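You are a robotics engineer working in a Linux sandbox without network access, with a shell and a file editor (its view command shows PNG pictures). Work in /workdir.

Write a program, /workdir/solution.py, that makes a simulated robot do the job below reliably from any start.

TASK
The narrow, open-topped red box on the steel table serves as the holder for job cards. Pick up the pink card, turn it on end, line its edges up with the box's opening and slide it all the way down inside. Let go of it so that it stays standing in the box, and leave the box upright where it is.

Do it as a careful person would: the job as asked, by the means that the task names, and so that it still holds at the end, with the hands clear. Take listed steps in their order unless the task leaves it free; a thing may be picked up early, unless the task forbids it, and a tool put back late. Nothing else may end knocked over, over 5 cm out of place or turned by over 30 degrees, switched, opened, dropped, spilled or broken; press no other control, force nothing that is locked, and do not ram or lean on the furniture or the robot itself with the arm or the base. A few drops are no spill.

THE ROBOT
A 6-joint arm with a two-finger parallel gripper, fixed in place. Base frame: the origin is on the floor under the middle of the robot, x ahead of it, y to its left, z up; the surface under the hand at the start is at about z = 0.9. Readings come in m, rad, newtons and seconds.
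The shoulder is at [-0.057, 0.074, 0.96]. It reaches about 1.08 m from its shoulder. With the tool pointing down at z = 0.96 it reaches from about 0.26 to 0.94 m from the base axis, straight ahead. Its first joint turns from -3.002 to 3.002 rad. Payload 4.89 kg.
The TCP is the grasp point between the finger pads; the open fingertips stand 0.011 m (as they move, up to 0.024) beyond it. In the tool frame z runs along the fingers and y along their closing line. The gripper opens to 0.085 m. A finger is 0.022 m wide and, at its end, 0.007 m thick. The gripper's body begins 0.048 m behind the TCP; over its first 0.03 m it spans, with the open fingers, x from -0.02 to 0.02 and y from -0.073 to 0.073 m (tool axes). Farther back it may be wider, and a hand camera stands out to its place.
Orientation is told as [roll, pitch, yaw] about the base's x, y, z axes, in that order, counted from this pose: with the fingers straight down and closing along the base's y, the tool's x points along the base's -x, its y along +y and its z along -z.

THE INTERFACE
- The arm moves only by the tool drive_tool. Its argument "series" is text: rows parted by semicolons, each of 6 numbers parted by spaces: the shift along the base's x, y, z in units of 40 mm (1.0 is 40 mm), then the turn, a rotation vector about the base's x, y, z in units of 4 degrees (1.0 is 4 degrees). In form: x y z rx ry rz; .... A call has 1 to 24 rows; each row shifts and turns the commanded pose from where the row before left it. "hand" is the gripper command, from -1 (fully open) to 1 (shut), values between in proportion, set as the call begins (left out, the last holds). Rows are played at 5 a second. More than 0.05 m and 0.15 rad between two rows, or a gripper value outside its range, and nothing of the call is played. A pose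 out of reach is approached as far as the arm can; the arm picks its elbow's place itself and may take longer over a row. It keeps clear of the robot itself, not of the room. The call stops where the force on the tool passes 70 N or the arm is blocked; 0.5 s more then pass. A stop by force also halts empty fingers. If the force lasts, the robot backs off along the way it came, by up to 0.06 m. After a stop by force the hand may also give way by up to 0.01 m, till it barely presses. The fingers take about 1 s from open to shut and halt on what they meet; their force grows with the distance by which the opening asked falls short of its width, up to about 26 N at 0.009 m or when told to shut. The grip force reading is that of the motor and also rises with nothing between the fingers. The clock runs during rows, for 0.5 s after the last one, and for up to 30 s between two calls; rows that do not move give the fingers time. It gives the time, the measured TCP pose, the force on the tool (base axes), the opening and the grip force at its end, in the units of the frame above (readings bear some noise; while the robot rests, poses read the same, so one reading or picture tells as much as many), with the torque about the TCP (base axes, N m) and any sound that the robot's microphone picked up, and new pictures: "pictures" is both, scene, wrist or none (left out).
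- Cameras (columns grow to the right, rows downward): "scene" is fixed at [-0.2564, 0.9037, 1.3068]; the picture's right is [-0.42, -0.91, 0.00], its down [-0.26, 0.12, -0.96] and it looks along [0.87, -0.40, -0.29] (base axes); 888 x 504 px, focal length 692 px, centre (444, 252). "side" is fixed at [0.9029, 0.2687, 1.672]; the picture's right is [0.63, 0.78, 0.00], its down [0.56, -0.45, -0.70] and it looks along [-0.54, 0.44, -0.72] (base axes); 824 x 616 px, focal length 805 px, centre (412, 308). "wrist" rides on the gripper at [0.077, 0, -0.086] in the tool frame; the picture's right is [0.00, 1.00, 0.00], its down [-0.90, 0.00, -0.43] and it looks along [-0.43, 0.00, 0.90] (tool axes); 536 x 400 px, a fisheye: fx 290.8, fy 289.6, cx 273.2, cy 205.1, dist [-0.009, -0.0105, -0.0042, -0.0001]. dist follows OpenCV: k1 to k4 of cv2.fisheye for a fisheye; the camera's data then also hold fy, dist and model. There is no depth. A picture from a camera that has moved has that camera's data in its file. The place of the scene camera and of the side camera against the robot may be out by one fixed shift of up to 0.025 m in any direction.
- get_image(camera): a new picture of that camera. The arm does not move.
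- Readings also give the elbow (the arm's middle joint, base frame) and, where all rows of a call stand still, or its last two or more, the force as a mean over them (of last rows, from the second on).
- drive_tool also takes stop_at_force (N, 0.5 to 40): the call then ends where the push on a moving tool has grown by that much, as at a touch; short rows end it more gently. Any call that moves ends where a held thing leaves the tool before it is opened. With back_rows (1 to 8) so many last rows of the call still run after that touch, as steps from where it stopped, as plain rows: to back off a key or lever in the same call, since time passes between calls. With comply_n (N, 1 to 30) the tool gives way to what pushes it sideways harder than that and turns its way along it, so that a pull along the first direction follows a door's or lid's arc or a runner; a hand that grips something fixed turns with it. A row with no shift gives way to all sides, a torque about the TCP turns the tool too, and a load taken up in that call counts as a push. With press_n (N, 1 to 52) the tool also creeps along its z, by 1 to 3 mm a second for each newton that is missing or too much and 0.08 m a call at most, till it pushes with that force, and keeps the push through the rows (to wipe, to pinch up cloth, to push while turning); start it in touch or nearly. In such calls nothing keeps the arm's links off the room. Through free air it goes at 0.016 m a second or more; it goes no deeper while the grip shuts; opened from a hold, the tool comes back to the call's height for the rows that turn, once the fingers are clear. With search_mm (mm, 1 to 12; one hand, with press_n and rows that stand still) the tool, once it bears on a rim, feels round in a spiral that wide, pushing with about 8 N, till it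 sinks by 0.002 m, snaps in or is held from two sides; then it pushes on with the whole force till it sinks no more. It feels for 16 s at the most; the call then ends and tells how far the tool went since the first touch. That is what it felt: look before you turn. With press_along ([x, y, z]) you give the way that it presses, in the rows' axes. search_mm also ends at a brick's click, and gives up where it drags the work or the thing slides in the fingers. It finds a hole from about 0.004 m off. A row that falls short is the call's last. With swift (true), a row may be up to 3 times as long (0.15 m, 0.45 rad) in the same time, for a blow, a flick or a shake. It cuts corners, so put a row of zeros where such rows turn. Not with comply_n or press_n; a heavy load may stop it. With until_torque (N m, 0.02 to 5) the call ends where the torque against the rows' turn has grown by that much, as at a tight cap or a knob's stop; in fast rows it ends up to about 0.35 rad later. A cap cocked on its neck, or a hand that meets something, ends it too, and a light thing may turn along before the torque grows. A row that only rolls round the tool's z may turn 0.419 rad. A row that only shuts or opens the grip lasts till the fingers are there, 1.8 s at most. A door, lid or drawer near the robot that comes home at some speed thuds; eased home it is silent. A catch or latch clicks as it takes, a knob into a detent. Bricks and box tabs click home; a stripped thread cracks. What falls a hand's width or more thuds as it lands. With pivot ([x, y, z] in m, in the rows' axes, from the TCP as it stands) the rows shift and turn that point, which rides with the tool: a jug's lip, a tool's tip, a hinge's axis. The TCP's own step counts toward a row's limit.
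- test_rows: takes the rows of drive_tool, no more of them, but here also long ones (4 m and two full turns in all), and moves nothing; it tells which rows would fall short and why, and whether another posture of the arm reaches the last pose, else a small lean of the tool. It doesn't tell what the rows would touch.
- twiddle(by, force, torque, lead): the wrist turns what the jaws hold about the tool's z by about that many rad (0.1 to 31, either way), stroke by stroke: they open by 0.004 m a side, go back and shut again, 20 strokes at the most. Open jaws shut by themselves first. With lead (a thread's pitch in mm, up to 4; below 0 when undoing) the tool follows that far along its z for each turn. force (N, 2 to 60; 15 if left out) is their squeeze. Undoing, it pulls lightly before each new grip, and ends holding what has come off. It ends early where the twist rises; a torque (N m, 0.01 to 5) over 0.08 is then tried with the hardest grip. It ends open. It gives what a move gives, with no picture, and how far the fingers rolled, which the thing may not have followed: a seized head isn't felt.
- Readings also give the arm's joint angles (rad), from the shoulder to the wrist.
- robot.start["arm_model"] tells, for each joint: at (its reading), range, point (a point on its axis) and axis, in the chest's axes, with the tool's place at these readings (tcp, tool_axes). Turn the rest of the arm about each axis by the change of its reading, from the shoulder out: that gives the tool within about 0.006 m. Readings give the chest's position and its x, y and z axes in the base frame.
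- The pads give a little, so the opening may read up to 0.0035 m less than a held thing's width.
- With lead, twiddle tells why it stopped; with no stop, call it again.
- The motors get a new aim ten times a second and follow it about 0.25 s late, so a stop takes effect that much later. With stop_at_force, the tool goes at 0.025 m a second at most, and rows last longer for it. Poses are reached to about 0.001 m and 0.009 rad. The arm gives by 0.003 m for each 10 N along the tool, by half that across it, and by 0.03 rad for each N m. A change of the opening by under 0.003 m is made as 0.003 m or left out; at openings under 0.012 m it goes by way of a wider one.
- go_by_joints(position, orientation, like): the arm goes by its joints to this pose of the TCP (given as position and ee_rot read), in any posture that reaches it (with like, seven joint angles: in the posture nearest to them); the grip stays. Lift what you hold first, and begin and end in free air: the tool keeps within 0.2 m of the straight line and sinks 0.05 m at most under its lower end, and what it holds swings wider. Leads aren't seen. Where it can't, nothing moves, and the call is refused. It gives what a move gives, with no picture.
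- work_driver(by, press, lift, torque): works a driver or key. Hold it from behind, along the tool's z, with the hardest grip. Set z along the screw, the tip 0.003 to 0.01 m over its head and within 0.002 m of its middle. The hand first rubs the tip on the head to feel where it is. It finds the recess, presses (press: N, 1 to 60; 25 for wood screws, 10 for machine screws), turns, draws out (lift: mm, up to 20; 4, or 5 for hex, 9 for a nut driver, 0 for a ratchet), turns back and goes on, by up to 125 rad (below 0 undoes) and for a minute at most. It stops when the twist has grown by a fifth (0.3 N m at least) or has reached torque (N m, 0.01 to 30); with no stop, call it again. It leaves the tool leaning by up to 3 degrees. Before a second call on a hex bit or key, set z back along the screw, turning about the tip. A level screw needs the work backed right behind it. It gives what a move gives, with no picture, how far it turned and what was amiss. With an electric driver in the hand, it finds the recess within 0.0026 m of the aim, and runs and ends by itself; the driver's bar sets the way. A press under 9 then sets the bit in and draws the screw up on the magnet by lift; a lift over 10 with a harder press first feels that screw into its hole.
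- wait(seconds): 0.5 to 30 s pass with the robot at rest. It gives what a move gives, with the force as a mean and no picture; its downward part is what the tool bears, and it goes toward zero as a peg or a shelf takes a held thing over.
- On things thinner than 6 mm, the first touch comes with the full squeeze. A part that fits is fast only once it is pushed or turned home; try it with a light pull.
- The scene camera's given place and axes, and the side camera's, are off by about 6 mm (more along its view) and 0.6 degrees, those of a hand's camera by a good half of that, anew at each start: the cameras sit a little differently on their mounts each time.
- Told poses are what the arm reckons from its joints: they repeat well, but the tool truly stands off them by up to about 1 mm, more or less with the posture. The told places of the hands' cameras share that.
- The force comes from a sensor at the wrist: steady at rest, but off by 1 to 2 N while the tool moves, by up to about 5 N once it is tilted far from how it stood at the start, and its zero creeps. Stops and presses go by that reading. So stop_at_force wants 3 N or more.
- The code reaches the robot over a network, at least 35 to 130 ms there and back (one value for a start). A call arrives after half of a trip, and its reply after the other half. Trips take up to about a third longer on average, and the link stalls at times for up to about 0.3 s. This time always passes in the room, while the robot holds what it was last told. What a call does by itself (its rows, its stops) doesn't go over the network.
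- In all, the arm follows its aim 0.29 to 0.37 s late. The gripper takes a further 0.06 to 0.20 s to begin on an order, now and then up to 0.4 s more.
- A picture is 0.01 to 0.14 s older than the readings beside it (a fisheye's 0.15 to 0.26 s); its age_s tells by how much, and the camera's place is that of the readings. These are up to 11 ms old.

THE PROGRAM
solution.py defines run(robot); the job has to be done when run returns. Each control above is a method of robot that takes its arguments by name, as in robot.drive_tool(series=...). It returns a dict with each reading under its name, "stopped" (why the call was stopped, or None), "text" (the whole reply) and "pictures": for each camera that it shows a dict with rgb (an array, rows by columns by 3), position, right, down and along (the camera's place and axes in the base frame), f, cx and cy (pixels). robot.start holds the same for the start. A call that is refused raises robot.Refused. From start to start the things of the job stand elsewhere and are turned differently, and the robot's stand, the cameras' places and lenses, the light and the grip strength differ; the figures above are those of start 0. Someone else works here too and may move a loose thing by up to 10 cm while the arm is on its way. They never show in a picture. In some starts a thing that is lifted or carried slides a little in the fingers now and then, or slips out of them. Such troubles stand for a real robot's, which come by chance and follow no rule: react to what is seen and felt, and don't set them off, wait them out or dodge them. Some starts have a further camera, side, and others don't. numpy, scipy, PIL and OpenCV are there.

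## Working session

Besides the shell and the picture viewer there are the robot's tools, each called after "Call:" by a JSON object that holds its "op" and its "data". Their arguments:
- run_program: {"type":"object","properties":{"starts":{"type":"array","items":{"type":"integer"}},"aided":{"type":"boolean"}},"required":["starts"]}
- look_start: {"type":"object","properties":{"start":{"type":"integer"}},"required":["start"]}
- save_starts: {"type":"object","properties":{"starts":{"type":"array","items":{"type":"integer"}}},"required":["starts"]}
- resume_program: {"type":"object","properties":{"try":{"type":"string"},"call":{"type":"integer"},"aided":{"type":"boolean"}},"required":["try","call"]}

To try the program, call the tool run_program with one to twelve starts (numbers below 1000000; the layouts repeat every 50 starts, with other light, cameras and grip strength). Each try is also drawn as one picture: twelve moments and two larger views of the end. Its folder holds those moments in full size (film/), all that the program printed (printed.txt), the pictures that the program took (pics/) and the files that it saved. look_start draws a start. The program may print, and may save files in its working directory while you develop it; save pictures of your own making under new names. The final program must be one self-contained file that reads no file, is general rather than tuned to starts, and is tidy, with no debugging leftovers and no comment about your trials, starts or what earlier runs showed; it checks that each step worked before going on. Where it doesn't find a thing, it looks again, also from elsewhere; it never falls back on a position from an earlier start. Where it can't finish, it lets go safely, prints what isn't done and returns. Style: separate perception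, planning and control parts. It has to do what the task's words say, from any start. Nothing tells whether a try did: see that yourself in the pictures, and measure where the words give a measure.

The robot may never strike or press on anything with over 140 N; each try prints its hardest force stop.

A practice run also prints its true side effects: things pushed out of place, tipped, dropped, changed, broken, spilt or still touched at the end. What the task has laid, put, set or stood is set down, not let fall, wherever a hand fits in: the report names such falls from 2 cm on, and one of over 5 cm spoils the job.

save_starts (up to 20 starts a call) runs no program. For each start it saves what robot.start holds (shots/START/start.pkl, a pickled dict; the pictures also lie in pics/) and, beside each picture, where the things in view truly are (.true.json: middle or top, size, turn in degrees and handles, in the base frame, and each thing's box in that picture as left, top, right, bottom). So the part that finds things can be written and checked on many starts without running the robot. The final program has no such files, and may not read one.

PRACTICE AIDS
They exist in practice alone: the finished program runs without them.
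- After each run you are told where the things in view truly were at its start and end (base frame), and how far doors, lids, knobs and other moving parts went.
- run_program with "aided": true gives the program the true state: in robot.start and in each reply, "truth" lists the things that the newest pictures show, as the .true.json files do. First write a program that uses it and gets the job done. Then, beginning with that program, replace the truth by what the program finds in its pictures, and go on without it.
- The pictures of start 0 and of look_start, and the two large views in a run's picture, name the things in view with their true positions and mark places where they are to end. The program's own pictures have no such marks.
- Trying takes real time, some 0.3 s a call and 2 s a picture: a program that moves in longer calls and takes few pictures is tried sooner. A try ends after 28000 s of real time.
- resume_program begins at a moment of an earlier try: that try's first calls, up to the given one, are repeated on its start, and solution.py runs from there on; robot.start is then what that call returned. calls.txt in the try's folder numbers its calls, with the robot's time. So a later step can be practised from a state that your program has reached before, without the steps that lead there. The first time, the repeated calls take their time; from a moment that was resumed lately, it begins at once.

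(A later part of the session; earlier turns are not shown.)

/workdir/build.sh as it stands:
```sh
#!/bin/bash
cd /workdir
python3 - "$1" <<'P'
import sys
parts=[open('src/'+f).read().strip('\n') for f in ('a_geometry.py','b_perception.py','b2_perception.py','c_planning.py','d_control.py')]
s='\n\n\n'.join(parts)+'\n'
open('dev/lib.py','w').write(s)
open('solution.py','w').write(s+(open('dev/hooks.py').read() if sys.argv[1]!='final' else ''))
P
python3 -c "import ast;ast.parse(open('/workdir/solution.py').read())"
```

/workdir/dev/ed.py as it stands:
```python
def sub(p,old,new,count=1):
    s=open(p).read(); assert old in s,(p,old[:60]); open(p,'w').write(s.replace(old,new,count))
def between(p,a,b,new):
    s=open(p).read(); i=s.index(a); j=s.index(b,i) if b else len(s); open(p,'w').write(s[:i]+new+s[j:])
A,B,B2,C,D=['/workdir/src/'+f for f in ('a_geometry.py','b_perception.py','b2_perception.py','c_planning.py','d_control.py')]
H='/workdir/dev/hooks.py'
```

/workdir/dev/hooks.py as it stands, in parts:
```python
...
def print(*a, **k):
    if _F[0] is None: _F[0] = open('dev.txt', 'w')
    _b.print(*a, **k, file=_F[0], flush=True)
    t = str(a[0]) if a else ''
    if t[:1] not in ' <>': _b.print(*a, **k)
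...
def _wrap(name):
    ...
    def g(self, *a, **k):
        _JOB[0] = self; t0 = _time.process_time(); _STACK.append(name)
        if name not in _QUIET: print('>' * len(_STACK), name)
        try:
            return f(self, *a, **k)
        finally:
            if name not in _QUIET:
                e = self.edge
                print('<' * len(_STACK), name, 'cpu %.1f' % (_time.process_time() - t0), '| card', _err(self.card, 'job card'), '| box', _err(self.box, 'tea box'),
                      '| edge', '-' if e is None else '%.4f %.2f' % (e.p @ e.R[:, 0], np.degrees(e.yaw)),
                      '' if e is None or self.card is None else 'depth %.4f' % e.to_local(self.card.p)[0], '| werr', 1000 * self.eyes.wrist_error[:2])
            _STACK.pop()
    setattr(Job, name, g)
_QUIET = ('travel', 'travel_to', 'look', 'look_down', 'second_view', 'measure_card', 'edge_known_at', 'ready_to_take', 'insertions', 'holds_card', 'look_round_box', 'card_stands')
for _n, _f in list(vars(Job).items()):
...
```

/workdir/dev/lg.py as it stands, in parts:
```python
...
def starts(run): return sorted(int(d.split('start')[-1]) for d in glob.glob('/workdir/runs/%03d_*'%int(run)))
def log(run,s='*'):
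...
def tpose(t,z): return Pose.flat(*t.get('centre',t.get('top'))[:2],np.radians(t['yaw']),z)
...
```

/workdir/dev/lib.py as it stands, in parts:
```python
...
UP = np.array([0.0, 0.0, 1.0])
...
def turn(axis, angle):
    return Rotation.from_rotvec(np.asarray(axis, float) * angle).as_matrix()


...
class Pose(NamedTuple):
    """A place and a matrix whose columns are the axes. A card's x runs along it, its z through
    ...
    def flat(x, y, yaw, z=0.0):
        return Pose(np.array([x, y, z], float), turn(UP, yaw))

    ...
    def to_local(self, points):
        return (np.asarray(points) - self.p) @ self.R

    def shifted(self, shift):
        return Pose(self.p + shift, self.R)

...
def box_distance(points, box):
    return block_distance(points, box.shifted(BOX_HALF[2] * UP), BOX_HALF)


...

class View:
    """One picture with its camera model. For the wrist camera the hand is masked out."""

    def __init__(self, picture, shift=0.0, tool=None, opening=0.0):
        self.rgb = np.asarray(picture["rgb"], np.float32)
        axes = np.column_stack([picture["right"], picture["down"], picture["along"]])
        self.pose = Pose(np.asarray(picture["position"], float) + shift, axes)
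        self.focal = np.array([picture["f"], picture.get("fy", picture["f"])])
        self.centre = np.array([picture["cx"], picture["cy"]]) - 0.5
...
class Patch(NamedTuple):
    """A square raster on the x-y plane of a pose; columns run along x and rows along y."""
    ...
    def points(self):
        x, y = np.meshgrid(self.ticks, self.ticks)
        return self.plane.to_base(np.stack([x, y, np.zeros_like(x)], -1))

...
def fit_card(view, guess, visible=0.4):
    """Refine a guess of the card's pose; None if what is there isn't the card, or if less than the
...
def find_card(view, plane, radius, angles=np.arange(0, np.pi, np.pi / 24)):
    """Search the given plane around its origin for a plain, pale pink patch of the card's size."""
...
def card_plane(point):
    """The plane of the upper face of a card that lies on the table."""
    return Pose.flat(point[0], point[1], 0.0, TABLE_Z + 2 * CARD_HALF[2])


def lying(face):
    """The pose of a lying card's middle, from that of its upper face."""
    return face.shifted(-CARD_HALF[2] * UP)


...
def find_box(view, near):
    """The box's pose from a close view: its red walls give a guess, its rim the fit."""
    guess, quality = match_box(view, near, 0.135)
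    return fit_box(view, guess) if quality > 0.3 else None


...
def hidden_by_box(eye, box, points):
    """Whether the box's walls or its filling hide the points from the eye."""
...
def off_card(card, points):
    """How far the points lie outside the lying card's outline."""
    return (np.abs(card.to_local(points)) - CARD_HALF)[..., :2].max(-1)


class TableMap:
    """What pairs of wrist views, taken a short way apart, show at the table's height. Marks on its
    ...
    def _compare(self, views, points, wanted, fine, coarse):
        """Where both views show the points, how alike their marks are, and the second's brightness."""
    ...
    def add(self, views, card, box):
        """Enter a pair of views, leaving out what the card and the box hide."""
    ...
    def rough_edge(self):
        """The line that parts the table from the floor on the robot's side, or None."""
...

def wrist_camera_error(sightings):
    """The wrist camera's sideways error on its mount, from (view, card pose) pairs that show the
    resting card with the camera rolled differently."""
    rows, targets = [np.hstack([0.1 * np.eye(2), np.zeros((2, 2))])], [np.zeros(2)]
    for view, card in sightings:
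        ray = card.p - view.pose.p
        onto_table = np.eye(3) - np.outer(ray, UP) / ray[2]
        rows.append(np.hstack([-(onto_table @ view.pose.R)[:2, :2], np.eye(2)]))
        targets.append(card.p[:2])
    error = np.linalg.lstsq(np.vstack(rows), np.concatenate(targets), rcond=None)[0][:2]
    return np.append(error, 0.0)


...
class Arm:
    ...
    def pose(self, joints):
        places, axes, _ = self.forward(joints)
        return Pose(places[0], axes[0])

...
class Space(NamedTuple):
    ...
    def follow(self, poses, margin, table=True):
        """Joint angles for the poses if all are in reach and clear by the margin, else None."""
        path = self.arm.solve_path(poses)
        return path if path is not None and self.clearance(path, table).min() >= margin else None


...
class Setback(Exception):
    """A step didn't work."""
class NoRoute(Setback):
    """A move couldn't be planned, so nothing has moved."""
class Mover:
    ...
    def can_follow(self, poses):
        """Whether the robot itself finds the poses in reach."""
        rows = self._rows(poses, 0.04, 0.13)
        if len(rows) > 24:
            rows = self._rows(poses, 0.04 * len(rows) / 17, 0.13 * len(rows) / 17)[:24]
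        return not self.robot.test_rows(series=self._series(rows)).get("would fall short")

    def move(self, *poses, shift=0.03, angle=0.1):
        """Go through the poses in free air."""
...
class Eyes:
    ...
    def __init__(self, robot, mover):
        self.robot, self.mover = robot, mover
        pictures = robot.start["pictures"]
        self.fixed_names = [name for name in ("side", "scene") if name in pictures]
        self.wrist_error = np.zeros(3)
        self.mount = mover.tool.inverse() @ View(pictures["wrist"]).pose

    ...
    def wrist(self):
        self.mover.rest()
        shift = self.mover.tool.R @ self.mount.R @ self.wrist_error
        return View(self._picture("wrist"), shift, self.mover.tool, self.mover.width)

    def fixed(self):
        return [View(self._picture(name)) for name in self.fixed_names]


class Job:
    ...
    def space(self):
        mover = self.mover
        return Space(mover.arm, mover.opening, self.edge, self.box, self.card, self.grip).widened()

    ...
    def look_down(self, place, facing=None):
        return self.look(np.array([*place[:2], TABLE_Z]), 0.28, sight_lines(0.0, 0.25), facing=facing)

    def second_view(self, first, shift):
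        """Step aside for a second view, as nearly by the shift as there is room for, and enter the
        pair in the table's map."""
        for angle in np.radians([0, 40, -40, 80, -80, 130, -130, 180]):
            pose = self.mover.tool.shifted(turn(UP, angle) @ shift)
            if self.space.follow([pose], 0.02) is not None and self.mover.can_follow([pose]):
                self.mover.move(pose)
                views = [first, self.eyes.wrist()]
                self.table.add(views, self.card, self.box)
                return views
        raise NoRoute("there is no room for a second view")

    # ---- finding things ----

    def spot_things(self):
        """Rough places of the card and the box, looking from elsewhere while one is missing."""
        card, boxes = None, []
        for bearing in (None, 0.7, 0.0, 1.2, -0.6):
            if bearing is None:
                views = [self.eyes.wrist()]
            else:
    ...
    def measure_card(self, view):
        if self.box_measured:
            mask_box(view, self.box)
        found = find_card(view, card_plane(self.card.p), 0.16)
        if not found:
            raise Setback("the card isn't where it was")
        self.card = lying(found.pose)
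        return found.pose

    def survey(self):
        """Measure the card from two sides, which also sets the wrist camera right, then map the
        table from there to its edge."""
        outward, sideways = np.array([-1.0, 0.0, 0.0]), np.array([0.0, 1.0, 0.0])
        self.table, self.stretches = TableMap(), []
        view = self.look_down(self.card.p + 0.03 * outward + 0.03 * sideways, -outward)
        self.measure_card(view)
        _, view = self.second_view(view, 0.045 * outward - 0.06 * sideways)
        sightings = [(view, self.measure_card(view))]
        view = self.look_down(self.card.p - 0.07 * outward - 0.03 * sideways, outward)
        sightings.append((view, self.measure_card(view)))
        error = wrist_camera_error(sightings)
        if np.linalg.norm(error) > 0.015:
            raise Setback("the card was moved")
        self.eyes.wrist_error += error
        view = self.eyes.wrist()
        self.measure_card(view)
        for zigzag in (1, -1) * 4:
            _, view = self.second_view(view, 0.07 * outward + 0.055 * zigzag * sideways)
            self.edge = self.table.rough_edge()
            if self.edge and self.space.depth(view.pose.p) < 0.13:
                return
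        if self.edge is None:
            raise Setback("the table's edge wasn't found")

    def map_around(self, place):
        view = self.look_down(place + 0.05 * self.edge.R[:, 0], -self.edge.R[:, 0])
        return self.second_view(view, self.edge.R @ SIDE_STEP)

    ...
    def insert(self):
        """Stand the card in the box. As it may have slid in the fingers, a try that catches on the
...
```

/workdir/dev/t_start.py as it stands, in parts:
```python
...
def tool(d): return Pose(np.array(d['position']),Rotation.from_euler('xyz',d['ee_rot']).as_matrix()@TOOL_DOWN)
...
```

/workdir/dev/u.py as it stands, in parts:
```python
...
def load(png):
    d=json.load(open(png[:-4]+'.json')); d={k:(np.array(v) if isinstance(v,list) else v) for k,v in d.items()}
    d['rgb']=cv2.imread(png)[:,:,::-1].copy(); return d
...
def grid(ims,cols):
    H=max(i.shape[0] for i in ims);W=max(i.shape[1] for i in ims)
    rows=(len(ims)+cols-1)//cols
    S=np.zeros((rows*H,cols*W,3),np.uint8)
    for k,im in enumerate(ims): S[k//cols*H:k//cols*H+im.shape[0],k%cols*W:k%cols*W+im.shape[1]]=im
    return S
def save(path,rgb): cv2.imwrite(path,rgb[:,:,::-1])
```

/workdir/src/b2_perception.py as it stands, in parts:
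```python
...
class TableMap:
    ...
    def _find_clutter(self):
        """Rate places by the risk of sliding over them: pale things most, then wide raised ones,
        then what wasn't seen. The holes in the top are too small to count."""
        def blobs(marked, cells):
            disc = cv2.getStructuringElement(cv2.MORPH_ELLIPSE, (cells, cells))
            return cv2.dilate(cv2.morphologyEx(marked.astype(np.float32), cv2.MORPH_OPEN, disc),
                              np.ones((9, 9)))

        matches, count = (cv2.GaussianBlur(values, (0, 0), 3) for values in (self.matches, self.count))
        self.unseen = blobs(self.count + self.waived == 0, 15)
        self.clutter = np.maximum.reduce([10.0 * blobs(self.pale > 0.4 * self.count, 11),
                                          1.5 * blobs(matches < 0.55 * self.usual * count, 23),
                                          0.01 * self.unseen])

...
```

View /tmp/a.png

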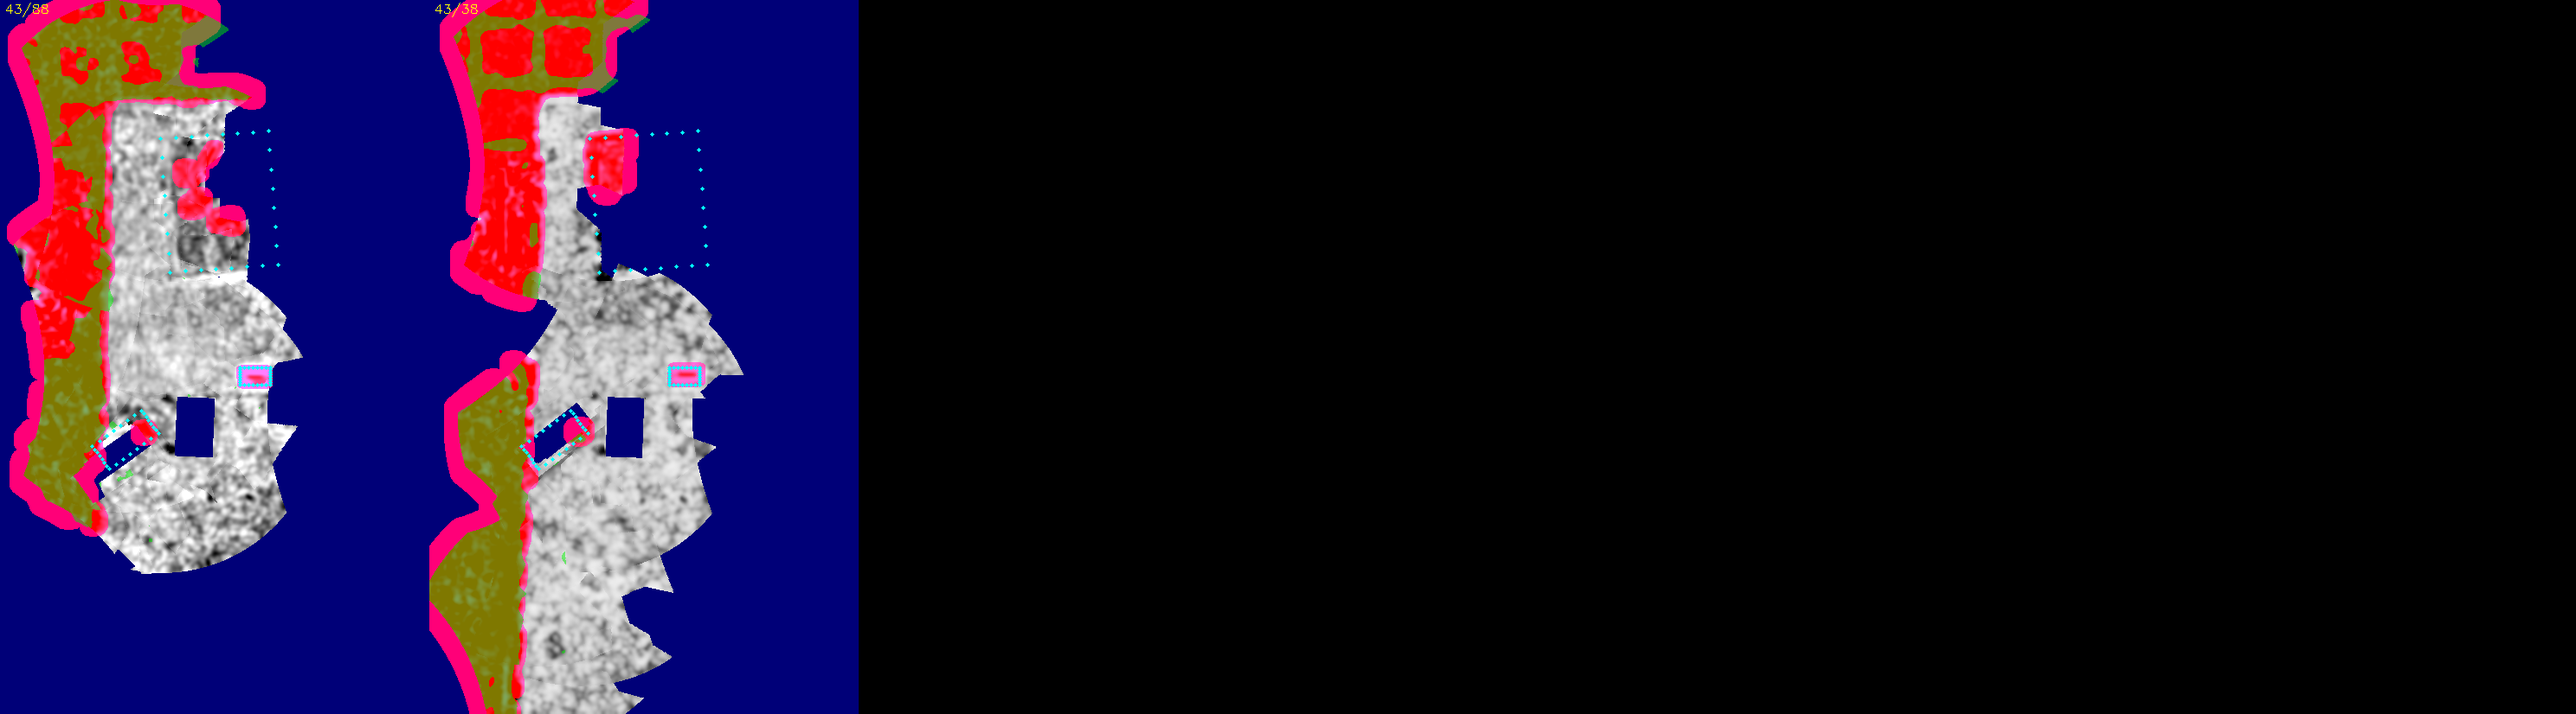

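View /tmp/b.png

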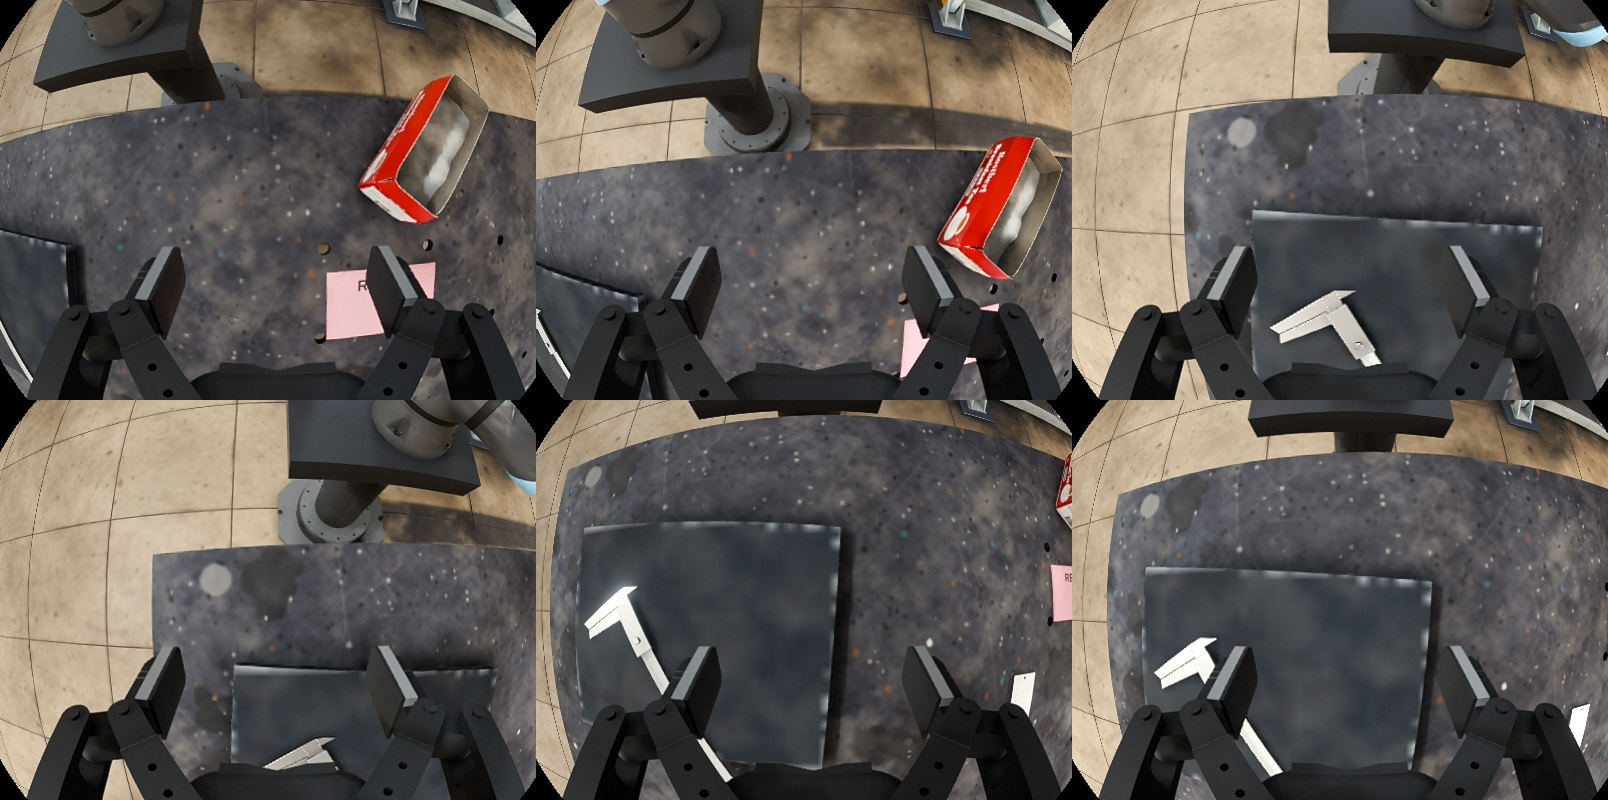

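```bash
cd /workdir && cat > dev/t_raise.py <<'E'
import sys,time,os; sys.path.insert(0,'/workdir/dev')
from lg import *
out={}
runs=[(43,88),(43,38),(43,85),(43,35),(38,35),(38,38)]+[(r,s) for r in (36,35,32,31,30) for s in starts(r)]
for run,s in runs:
    L,_=log(run,s); L=[e for e in L if e['cam']=='wrist']
    tm=TableMap(); tm.points=P=tm.points[225:,600:]; Z=np.zeros((5,*P.shape[:2]),np.float32)
    for a,b in zip(L,L[1:]):
        if b['step'] and b['step'][-1]=='second_view':
            views=[a['view'],b['view']]
            w=(off_card(b['job']['card'],P)>0.006)&(np.linalg.norm(P-views[1].pose.p,axis=-1)<0.46)
            for v in views: w[w]=~hidden_by_box(v.pose.p,b['job']['box'],P[w])
            seen,m,g=tm._compare(views,P,w,0.0012,0.005); Z[0]+=seen; Z[1]+=m
            for k,h in enumerate((0.012,0.018,0.024)): Z[2+k]+=tm._compare(views,P+h*UP,seen>0,0.0012,0.005)[1]
    T={}
    for e in L: T.update(e['T'])
    edge=[e['job']['edge'] for e in L if e['job']['edge']][-1]
    dist=lambda n:(np.abs(tpose(T[n],0.9).to_local(P))[...,:2]-np.array(T[n]['size'][:2])/2).max(-1) if n in T else np.ones(P.shape[:2])
    box=[e['job']['box'] for e in L if e['job']['box']][-1]
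    plate=dist('steel setting plate')
    bare=(plate>0.025)&(dist('type plate')>0.025)&(box_distance(P,box)>0.03)&(edge.to_local(P)[...,0]>0.03)&(edge.to_local(P)[...,0]<0.5)&(P[...,1]>-0.2)
    out[run,s]=(Z.astype(np.float16),(plate<0)&(plate>-0.03),bare)
pickle.dump(out,open('/tmp/raise.pkl','wb'))
E
cat > /tmp/q3.py <<'E'
import pickle,cv2,numpy as np,sys
O=pickle.load(open('/tmp/raise.pkl','rb'))
def blobs(m,c,d=9): return cv2.dilate(cv2.morphologyEx(m.astype(np.uint8),cv2.MORPH_OPEN,cv2.getStructuringElement(cv2.MORPH_ELLIPSE,(c,c))),np.ones((d,d)))>0
for k,th,sg,c in eval(sys.argv[1]):
    det=[];fa=[]
    for key,(Z,plate,bare) in O.items():
        Z=Z.astype(np.float32); seen=Z[0]>0; usual=np.percentile((Z[1]/np.maximum(Z[0],1))[seen&bare],72)
        m=Z[1]-(Z[k] if k else 0); b=lambda v:cv2.GaussianBlur(v,(0,0),sg)
        cl=blobs(b(m)<th*usual*b(Z[0]),c)
        if (plate&seen).sum()>500: det.append(cl[plate&seen].mean())
        fa.append(cl[bare&seen].mean())
    print(k,th,sg,c,'det mean %.2f'%np.mean(det),np.sort(det)[:4].round(2),'fa mean %.4f'%np.mean(fa),np.sort(fa)[-5:].round(3),list(O)[np.argmax(fa)])
E
timeout 560 python3 dev/t_raise.py && python3 /tmp/q3.py "[(0,.55,3,23)]+[(k,t,3,23) for k in (2,3,4) for t in (0.15,0.3,0.45)]"; cat /tmp/m1.txt
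```

```text
1108 lay 28 Not done slides 1 pairs 6 hit 0 rows 516 cpu 60 {"no way to the table's edge was found": 2} card [0.65 0.6 ] now [0.63 0.78 0.9 ] -97 box [0.54 0.76] 105 edge 0.43
1123 lay 3 Done: th slides 3 pairs 4 hit 0 rows 833 cpu 9 {"the card isn't seen standing in the ": 1} card [0.46 0.45] now [0.38 0.72 0.97] 9 box [0.4  0.73] 99 edge 0.26Traceback (most recent call last):
  File "/workdir/dev/t_raise.py", line 17, in <module>
    edge=[e['job']['edge'] for e in L if e['job']['edge']][-1]
         ~~~~~~~~~~~~~~~~~~~~~~~~~~~~~~~~~~~~~~~~~~~~~~~~~^^^^
IndexError: list index out of range
```

```bash
cd /workdir && sed -i "s/^    tm=TableMap(); tm.points/    if not any(e['job']['edge'] for e in L): continue\n&/" dev/t_raise.py && timeout 560 python3 dev/t_raise.py && python3 /tmp/q3.py "[(0,.55,3,23)]+[(k,t,3,23) for k in (2,3,4) for t in (0.15,0.3,0.45)]"; tail -2 /tmp/m1.txt
```

```text
1123 lay 3 Done: th slides 3 pairs 4 hit 0 rows 833 cpu 9 {"the card isn't seen standing in the ": 1} card [0.46 0.45] now [0.38 0.72 0.97] 9 box [0.4  0.73] 99 edge 0.26
2 noted of 70Traceback (most recent call last):
  File "/workdir/dev/t_raise.py", line 6, in <module>
    L,_=log(run,s); L=[e for e in L if e['cam']=='wrist']
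        ~~~^^^^^^^
  File "/workdir/dev/lg.py", line 8, in log
    L=pickle.load(open((glob.glob(d+'/log.pkl')+glob.glob(d+'/*/log.pkl'))[0],'rb'))
                       ~~~~~~~~~~~~~~~~~~~~~~~~~~~~~~~~~~~~~~~~~~~~~~~~~~~^^^
IndexError: list index out of range
```

```bash
cd /workdir && sed -i "s/^    L,_=log(run,s); L=/    if not os.path.exists('runs\/%03d_start%d\/log.pkl'%(run,s)): continue\n&/" dev/t_raise.py && timeout 560 python3 dev/t_raise.py && python3 /tmp/q3.py "[(0,.55,3,23)]+[(k,t,3,23) for k in (2,3,4) for t in (0.15,0.3,0.45)]"
```

```text
0 0.55 3 23 det mean 0.59 [0.   0.   0.   0.01] fa mean 0.0045 [0.013 0.021 0.021 0.026 0.043] (32, 51)
2 0.15 3 23 det mean 0.73 [0.   0.   0.17 0.2 ] fa mean 0.1593 [0.816 0.934 0.963 0.988 0.992] (30, 101)
2 0.3 3 23 det mean 0.88 [0.   0.04 0.44 0.54] fa mean 0.2800 [0.968 0.98  0.989 0.995 0.997] (30, 101)
2 0.45 3 23 det mean 0.95 [0.15 0.52 0.92 0.93] fa mean 0.4921 [0.985 0.995 0.995 0.997 1.   ] (30, 101)
3 0.15 3 23 det mean 0.56 [0. 0. 0. 0.] fa mean 0.0544 [0.035 0.043 0.713 0.728 0.77 ] (32, 101)
3 0.3 3 23 det mean 0.77 [0.   0.   0.16 0.27] fa mean 0.0857 [0.205 0.389 0.895 0.908 0.945] (32, 101)
3 0.45 3 23 det mean 0.87 [0.   0.   0.41 0.64] fa mean 0.1702 [0.698 0.881 0.968 0.98  0.984] (30, 101)
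4 0.15 3 23 det mean 0.43 [0. 0. 0. 0.] fa mean 0.0022 [0.006 0.01  0.012 0.022 0.029] (32, 101)
4 0.3 3 23 det mean 0.66 [0.   0.   0.   0.09] fa mean 0.0106 [0.015 0.043 0.057 0.075 0.202] (32, 101)
4 0.45 3 23 det mean 0.80 [0.   0.   0.   0.47] fa mean 0.0424 [0.069 0.09  0.412 0.433 0.524] (32, 101)
```

```bash
cd /workdir && cat > /tmp/q4.py <<'E'
import sys,time,os; sys.path.insert(0,'/workdir/dev')
from lg import *
for run,s in [(43,88),(43,38),(43,85),(43,35),(32,101),(32,51),(36,116),(36,103),(32,173),(35,156),(31,121),(30,108)]:
    L,_=log(run,s); L=[e for e in L if e['cam']=='wrist']
    tm=TableMap(); hs=np.arange(-0.018,0.0181,0.003); best=[]; zs=[]
    for a,b in list(zip(L,L[1:])):
        if b['step'] and b['step'][-1]=='second_view' and len(best)<3:
            views=[a['view'],b['view']]; P=Patch(Pose.flat(*b['view'].pose.p[:2],0,0.9),0.2,0.002).points()
            sc=[tm._compare(views,P+h*UP,off_card(b['job']['card'],P)>0.006,0.0012,0.005)[1].sum() for h in hs]; k=np.clip(np.argmax(sc),1,len(hs)-2)
            best.append(1000*(hs[k]+0.003*0.5*(sc[k+1]-sc[k-1])/(2*sc[k]-sc[k-1]-sc[k+1])))
        if b['job']['card'] and b['job']['card'].p[2]<0.91 and len(zs)<7 and (b['step'][-1]=='card_stayed' or len(zs)<4):
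            f=find_card(b['view'],card_plane(b['job']['card'].p),0.1)
            if f and f.visible>0.7: h=b['view'].pose.p[2]-0.902; zs.append(1000*h*(1-1/f.scale))
    print(run,s,'stereo',np.round(best,1),'scale',np.round(zs,1))
E
python3 /tmp/q4.py
```

```text
43 88 stereo [-7.6 -7.7 -9.5] scale [-5.5 -6.5 -5.6 -6.  -6.9 -7.2 -7.3]
43 38 stereo [0.7 1.1 0.9] scale [4.5 4.3 4.2 5.1 3. ]
43 85 stereo [-8.7 -8.8 -8.4] scale [-4.6 -5.2 -5.1 -5.7 -6.2 -6.  -6.3]
43 35 stereo [-1.4 -4.4 -3.3] scale [ 2.6  3.   0.1 -0.2  0.4 -0.2 -0.1]
32 101 stereo [10.3  9.   9. ] scale [12.  12.7 12.5 12.5 11.6 11.5 11.9]
32 51 stereo [ 1.6  0.5 -0.5] scale [3.8 4.4 4.1 4.  2.3 1.9 1.8]
36 116 stereo [-8.5 -8.2 -8.7] scale [-5.4 -5.7 -5.1 -5.1 -6.8 -6.9 -7. ]
36 103 stereo [0.  1.3 0.2] scale [4.  4.2 4.6 4.6 2.8 2.2]
32 173 stereo [-8.  -7.8 -7.3] scale [-4.5 -4.1 -3.9 -4.5 -5.9 -6.1 -6.1]
35 156 stereo [-2.1 -3.8 -4.5] scale [-0.6 -0.8 -0.4 -1.3 -2.1 -2.5 -2.7]
31 121 stereo [2.1 1.8 2.1] scale [5.6 5.4 4.2 4.9 3.9 3.7 3.2]
30 108 stereo [-6.2 -4.3 -5.3] scale [-2.7 -2.7 -2.5 -2.4]
```

```bash
cd /workdir && python3 - <<'E'
import sys; sys.path.insert(0,'/workdir/dev')
from ed import *
between(B2,"def wrist_camera_error(",None,'''def wrist_camera_error(sightings):
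    """How far the wrist camera sits off its told place, in its own axes, from (view, sighting) pairs
    of the resting card with the camera rolled differently. The card's seen size gives its distance."""
    rows, targets = [0.1 * np.eye(3, 5)], [np.zeros(3)]
    for view, card in sightings:
        place = view.pose.p + (card.pose.p - view.pose.p) * GLOW / card.scale
        rows.append(np.hstack([-view.pose.R, np.eye(3, 2)]))
        targets.append(place - card.pose.p * UP)
    return np.linalg.lstsq(np.vstack(rows), np.concatenate(targets), rcond=None)[0][:3]
''')
sub(B,'''class View:''','''GLOW = 1.007    # the pale card looks this much larger on the dark table than it is


class View:''')
sub(D,'''        self.card = lying(found.pose)
        return found.pose
''','''        self.card = lying(found.pose)
        return found
''')
sub(D,"np.linalg.norm(error) > 0.015","np.linalg.norm(error[:2]) > 0.015")
sub(H,"wrist_error[:2]","wrist_error")
E
./build.sh dev; cat > /tmp/q5.py <<'E'
import sys,time,os; sys.path.insert(0,'/workdir/dev')
from lg import *
R={k:[] for k in itertools.product(('card','stay','box','edge'),(0,1))}
for run,s in [(r,s) for r in (43,38,36,35,32,31) for s in starts(r)]:
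    if not os.path.exists('runs/%03d_start%d/log.pkl'%(run,s)): continue
    L,_=log(run,s); L=[e for e in L if e['cam']=='wrist']
    k=next((k for k,e in enumerate(L) if e['werr'].any()),None)
    if k is None: continue
    sg=[(e['view'],find_card(e['view'],card_plane(e['job']['card'].p),0.16)) for e in L[k-2:k]]
    err=wrist_camera_error(sg); row=[]
    for e in L[k:]:
        vs=[e['view'],View(e['pic'],e['view'].pose.R@err,e['tool'],e['state']['gripper_width'])]
        for i,v in enumerate(vs):
            if ('look_at_card' in e['step'] and e['step'][-1]=='look' or 'card_stayed' in e['step']) and 'job card' in e['T']:
                t=tpose(e['T']['job card'],0.902); f=fit_card(v,t)
                if f: R['stay' if 'card_stayed' in e['step'] else 'card',i].append(np.linalg.norm(f.pose.p-t.p))
            if 'measure_box' in e['step'] and 'tea box' in e['T']:
                t=tpose(e['T']['tea box'],0.9); f=find_box(v,t.p)
                R['box',i].append(np.linalg.norm(f.p-t.p) if f else 1)
for k,v in R.items():
    if v: print(k,len(v),np.round(1000*np.percentile(v,[50,90,100]),1))
E
python3 /tmp/q5.py
```

```text
('card', 0) 79 [1.  2.1 4.7]
('card', 1) 79 [0.7 1.4 2.3]
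('stay', 0) 243 [1.4 3.6 6.2]
('stay', 1) 243 [0.8 1.5 2. ]
('box', 0) 50 [   2.2    3.8 1000. ]
('box', 1) 50 [   2.1    3.6 1000. ]
```

```bash
cd /workdir && python3 - <<'E'
import sys; sys.path.insert(0,'/workdir/dev')
from ed import *
between(D,"    def second_view(","    # ---- finding things",'''    def second_view(self, shift):
        """Step aside for another view, as nearly by the shift as there is room for."""
        for angle in np.radians([0, 40, -40, 80, -80, 130, -130, 180]):
            pose = self.mover.tool.shifted(turn(UP, angle) @ shift)
            if self.space.follow([pose], 0.02) is not None and self.mover.can_follow([pose]):
                self.mover.move(pose)
                return self.eyes.wrist()
        raise NoRoute("there is no room for a second view")

    def map_pair(self, first, shift):
        views = [first, self.second_view(shift)]
        self.table.add(views, self.card, self.box)
        return views

''')
between(D,"        self.table, self.stretches = TableMap(), []","            self.edge = self.table.rough_edge()\n",'''        views = [self.look_down(self.card.p + 0.03 * outward + 0.03 * sideways, -outward)]
        self.measure_card(views[0])
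        views.append(self.second_view(0.045 * outward - 0.06 * sideways))
        sightings = [(views[1], self.measure_card(views[1]))]
        view = self.look_down(self.card.p - 0.07 * outward - 0.03 * sideways, outward)
        sightings.append((view, self.measure_card(view)))
        error = wrist_camera_error(sightings)
        if np.linalg.norm(error[:2]) > 0.015:
            raise Setback("the card was moved")
        self.eyes.correct_wrist(error, views)
        view = self.eyes.wrist()
        self.measure_card(view)
        self.table, self.stretches = TableMap(), []
        self.table.add(views, self.card, self.box)
        for zigzag in (1, -1) * 4:
            _, view = self.map_pair(view, 0.07 * outward + 0.055 * zigzag * sideways)
''')
sub(D,"return self.second_view(view, self.edge.R","return self.map_pair(view, self.edge.R")
sub(D,"self.second_view(view, self.edge.R","self.map_pair(view, self.edge.R")
sub(D,'''    def fixed(self):''','''    def correct_wrist(self, error, views):
        """Allow for an error in the wrist camera's place from now on, and in the views given."""
        self.wrist_error += error
        for view in views:
            view.pose = view.pose.shifted(view.pose.R @ error)

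    def fixed(self):''')
T='/workdir/dev/t_raise.py'
sub(T,"    tm=TableMap(); tm.points","""    k=next(k for k,e in enumerate(L) if e['werr'].any())
    err=wrist_camera_error([(e['view'],find_card(e['view'],card_plane(e['job']['card'].p),0.16)) for e in L[k-2:k]])
    for e in L: e['view']=View(e['pic'],e['view'].pose.R@err,e['tool'],e['state']['gripper_width'])
    tm=TableMap(); tm.points""")
E
./build.sh dev; timeout 560 python3 dev/t_raise.py && python3 /tmp/q3.py "[(0,.55,3,23),(0,.65,3,23)]+[(k,t,3,23) for k in (2,3,4) for t in (0.15,0.3,0.45)]"
```

```text
0 0.55 3 23 det mean 0.67 [0.   0.   0.21 0.22] fa mean 0.0060 [0.02  0.022 0.023 0.027 0.034] (32, 51)
0 0.65 3 23 det mean 0.80 [0.   0.   0.41 0.43] fa mean 0.0102 [0.026 0.027 0.031 0.042 0.048] (32, 51)
2 0.15 3 23 det mean 0.75 [0.  0.  0.1 0.1] fa mean 0.0079 [0.024 0.026 0.028 0.032 0.034] (30, 106)
2 0.3 3 23 det mean 0.90 [0.   0.   0.45 0.73] fa mean 0.0413 [0.091 0.095 0.103 0.121 0.157] (32, 124)
2 0.45 3 23 det mean 0.94 [0.   0.09 0.96 0.99] fa mean 0.3124 [0.458 0.478 0.504 0.585 0.601] (32, 124)
3 0.15 3 23 det mean 0.58 [0. 0. 0. 0.] fa mean 0.0037 [0.012 0.013 0.014 0.021 0.024] (32, 51)
3 0.3 3 23 det mean 0.79 [0.   0.   0.16 0.4 ] fa mean 0.0080 [0.016 0.017 0.029 0.03  0.046] (32, 51)
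3 0.45 3 23 det mean 0.92 [0.   0.   0.79 0.82] fa mean 0.0244 [0.051 0.051 0.052 0.071 0.081] (32, 51)
4 0.15 3 23 det mean 0.49 [0. 0. 0. 0.] fa mean 0.0017 [0.008 0.008 0.009 0.01  0.011] (43, 88)
4 0.3 3 23 det mean 0.65 [0. 0. 0. 0.] fa mean 0.0047 [0.012 0.012 0.013 0.015 0.04 ] (32, 51)
4 0.45 3 23 det mean 0.84 [0.  0.  0.2 0.5] fa mean 0.0092 [0.018 0.021 0.025 0.027 0.049] (32, 51)
```

```bash
cd /workdir && cat > /tmp/q6.py <<'E'
import sys; sys.path.insert(0,'/workdir/dev')
from lg import *
O=pickle.load(open('/tmp/raise.pkl','rb'))
def blobs(m,c,d=9): return cv2.dilate(cv2.morphologyEx(m.astype(np.uint8),cv2.MORPH_OPEN,cv2.getStructuringElement(cv2.MORPH_ELLIPSE,(c,c))),np.ones((d,d)))>0
ims=[]
for k,th,sg,c in eval(sys.argv[1]):
    for key in [(43,88),(38,35),(32,51),(36,116),(32,124),(30,106)]:
        Z,plate,bare=O[key]
        Z=Z.astype(np.float32); seen=Z[0]>0; usual=np.percentile((Z[1]/np.maximum(Z[0],1))[seen&bare],72)
        m=Z[1]-(Z[k] if k else 0); b=lambda v:cv2.GaussianBlur(v,(0,0),sg)
        cl=blobs(b(m)<th*usual*b(Z[0]),c)
        im=np.repeat((255*np.clip(m/np.maximum(Z[0],1)/usual*0.8,0,1)).astype(np.uint8)[...,None],3,-1); im[~seen]=(0,0,120); im[...,0][cl]=255; im[...,1][cl]//=2
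        im[plate^ndimage.binary_erosion(plate,iterations=2)]=(0,255,255)
        ims.append(cv2.resize(im[50:750,20:350],None,fx=0.6,fy=0.6,interpolation=cv2.INTER_AREA))
save('/tmp/a.png',grid(ims,6))
E
python3 /tmp/q6.py "[(0,.65,3,23),(3,.4,3,23)]"
```

```text
(no output)
```

View /tmp/a.png

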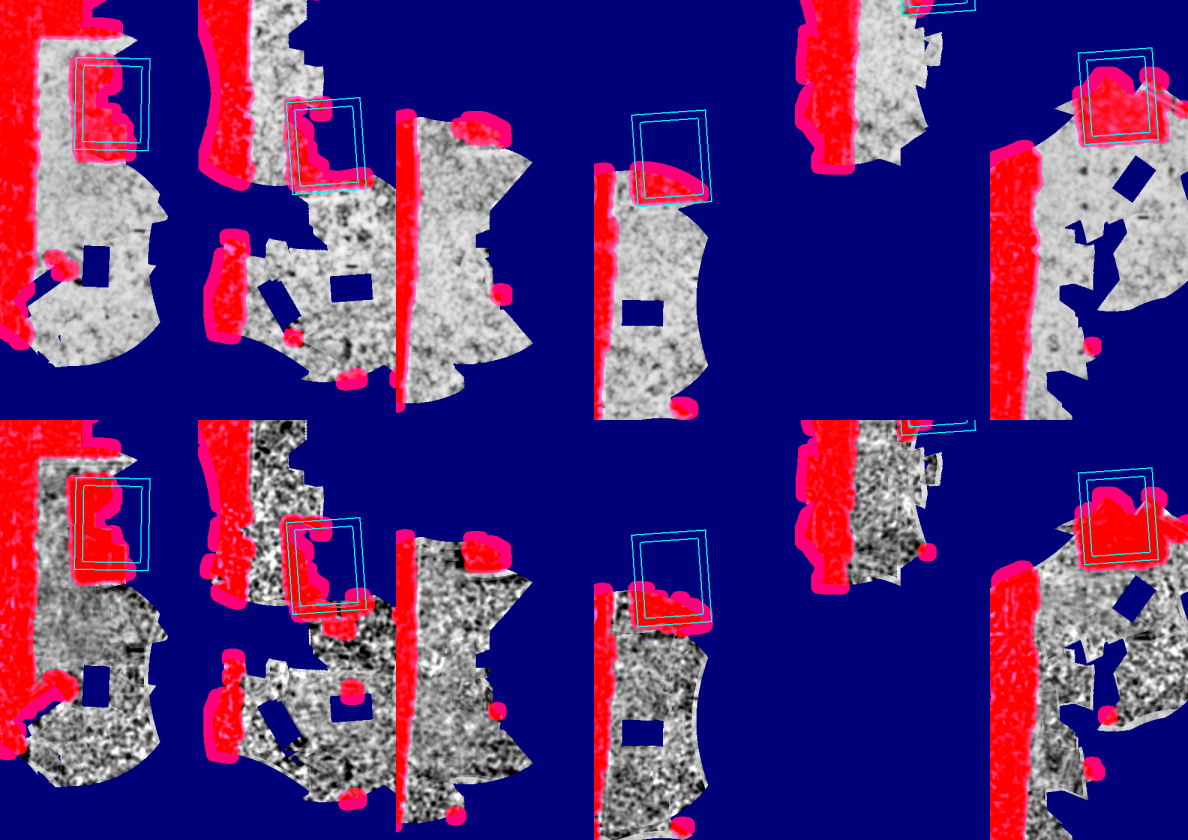

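```bash
cd /workdir && sed -i 's/matches < 0.55 \* self.usual/matches < 0.65 * self.usual/' src/b2_perception.py && sed -i "s/'second_view', 'measure_card'/'second_view', 'map_pair', 'measure_card'/" dev/hooks.py && ./build.sh dev
```

```text
(no output)
```

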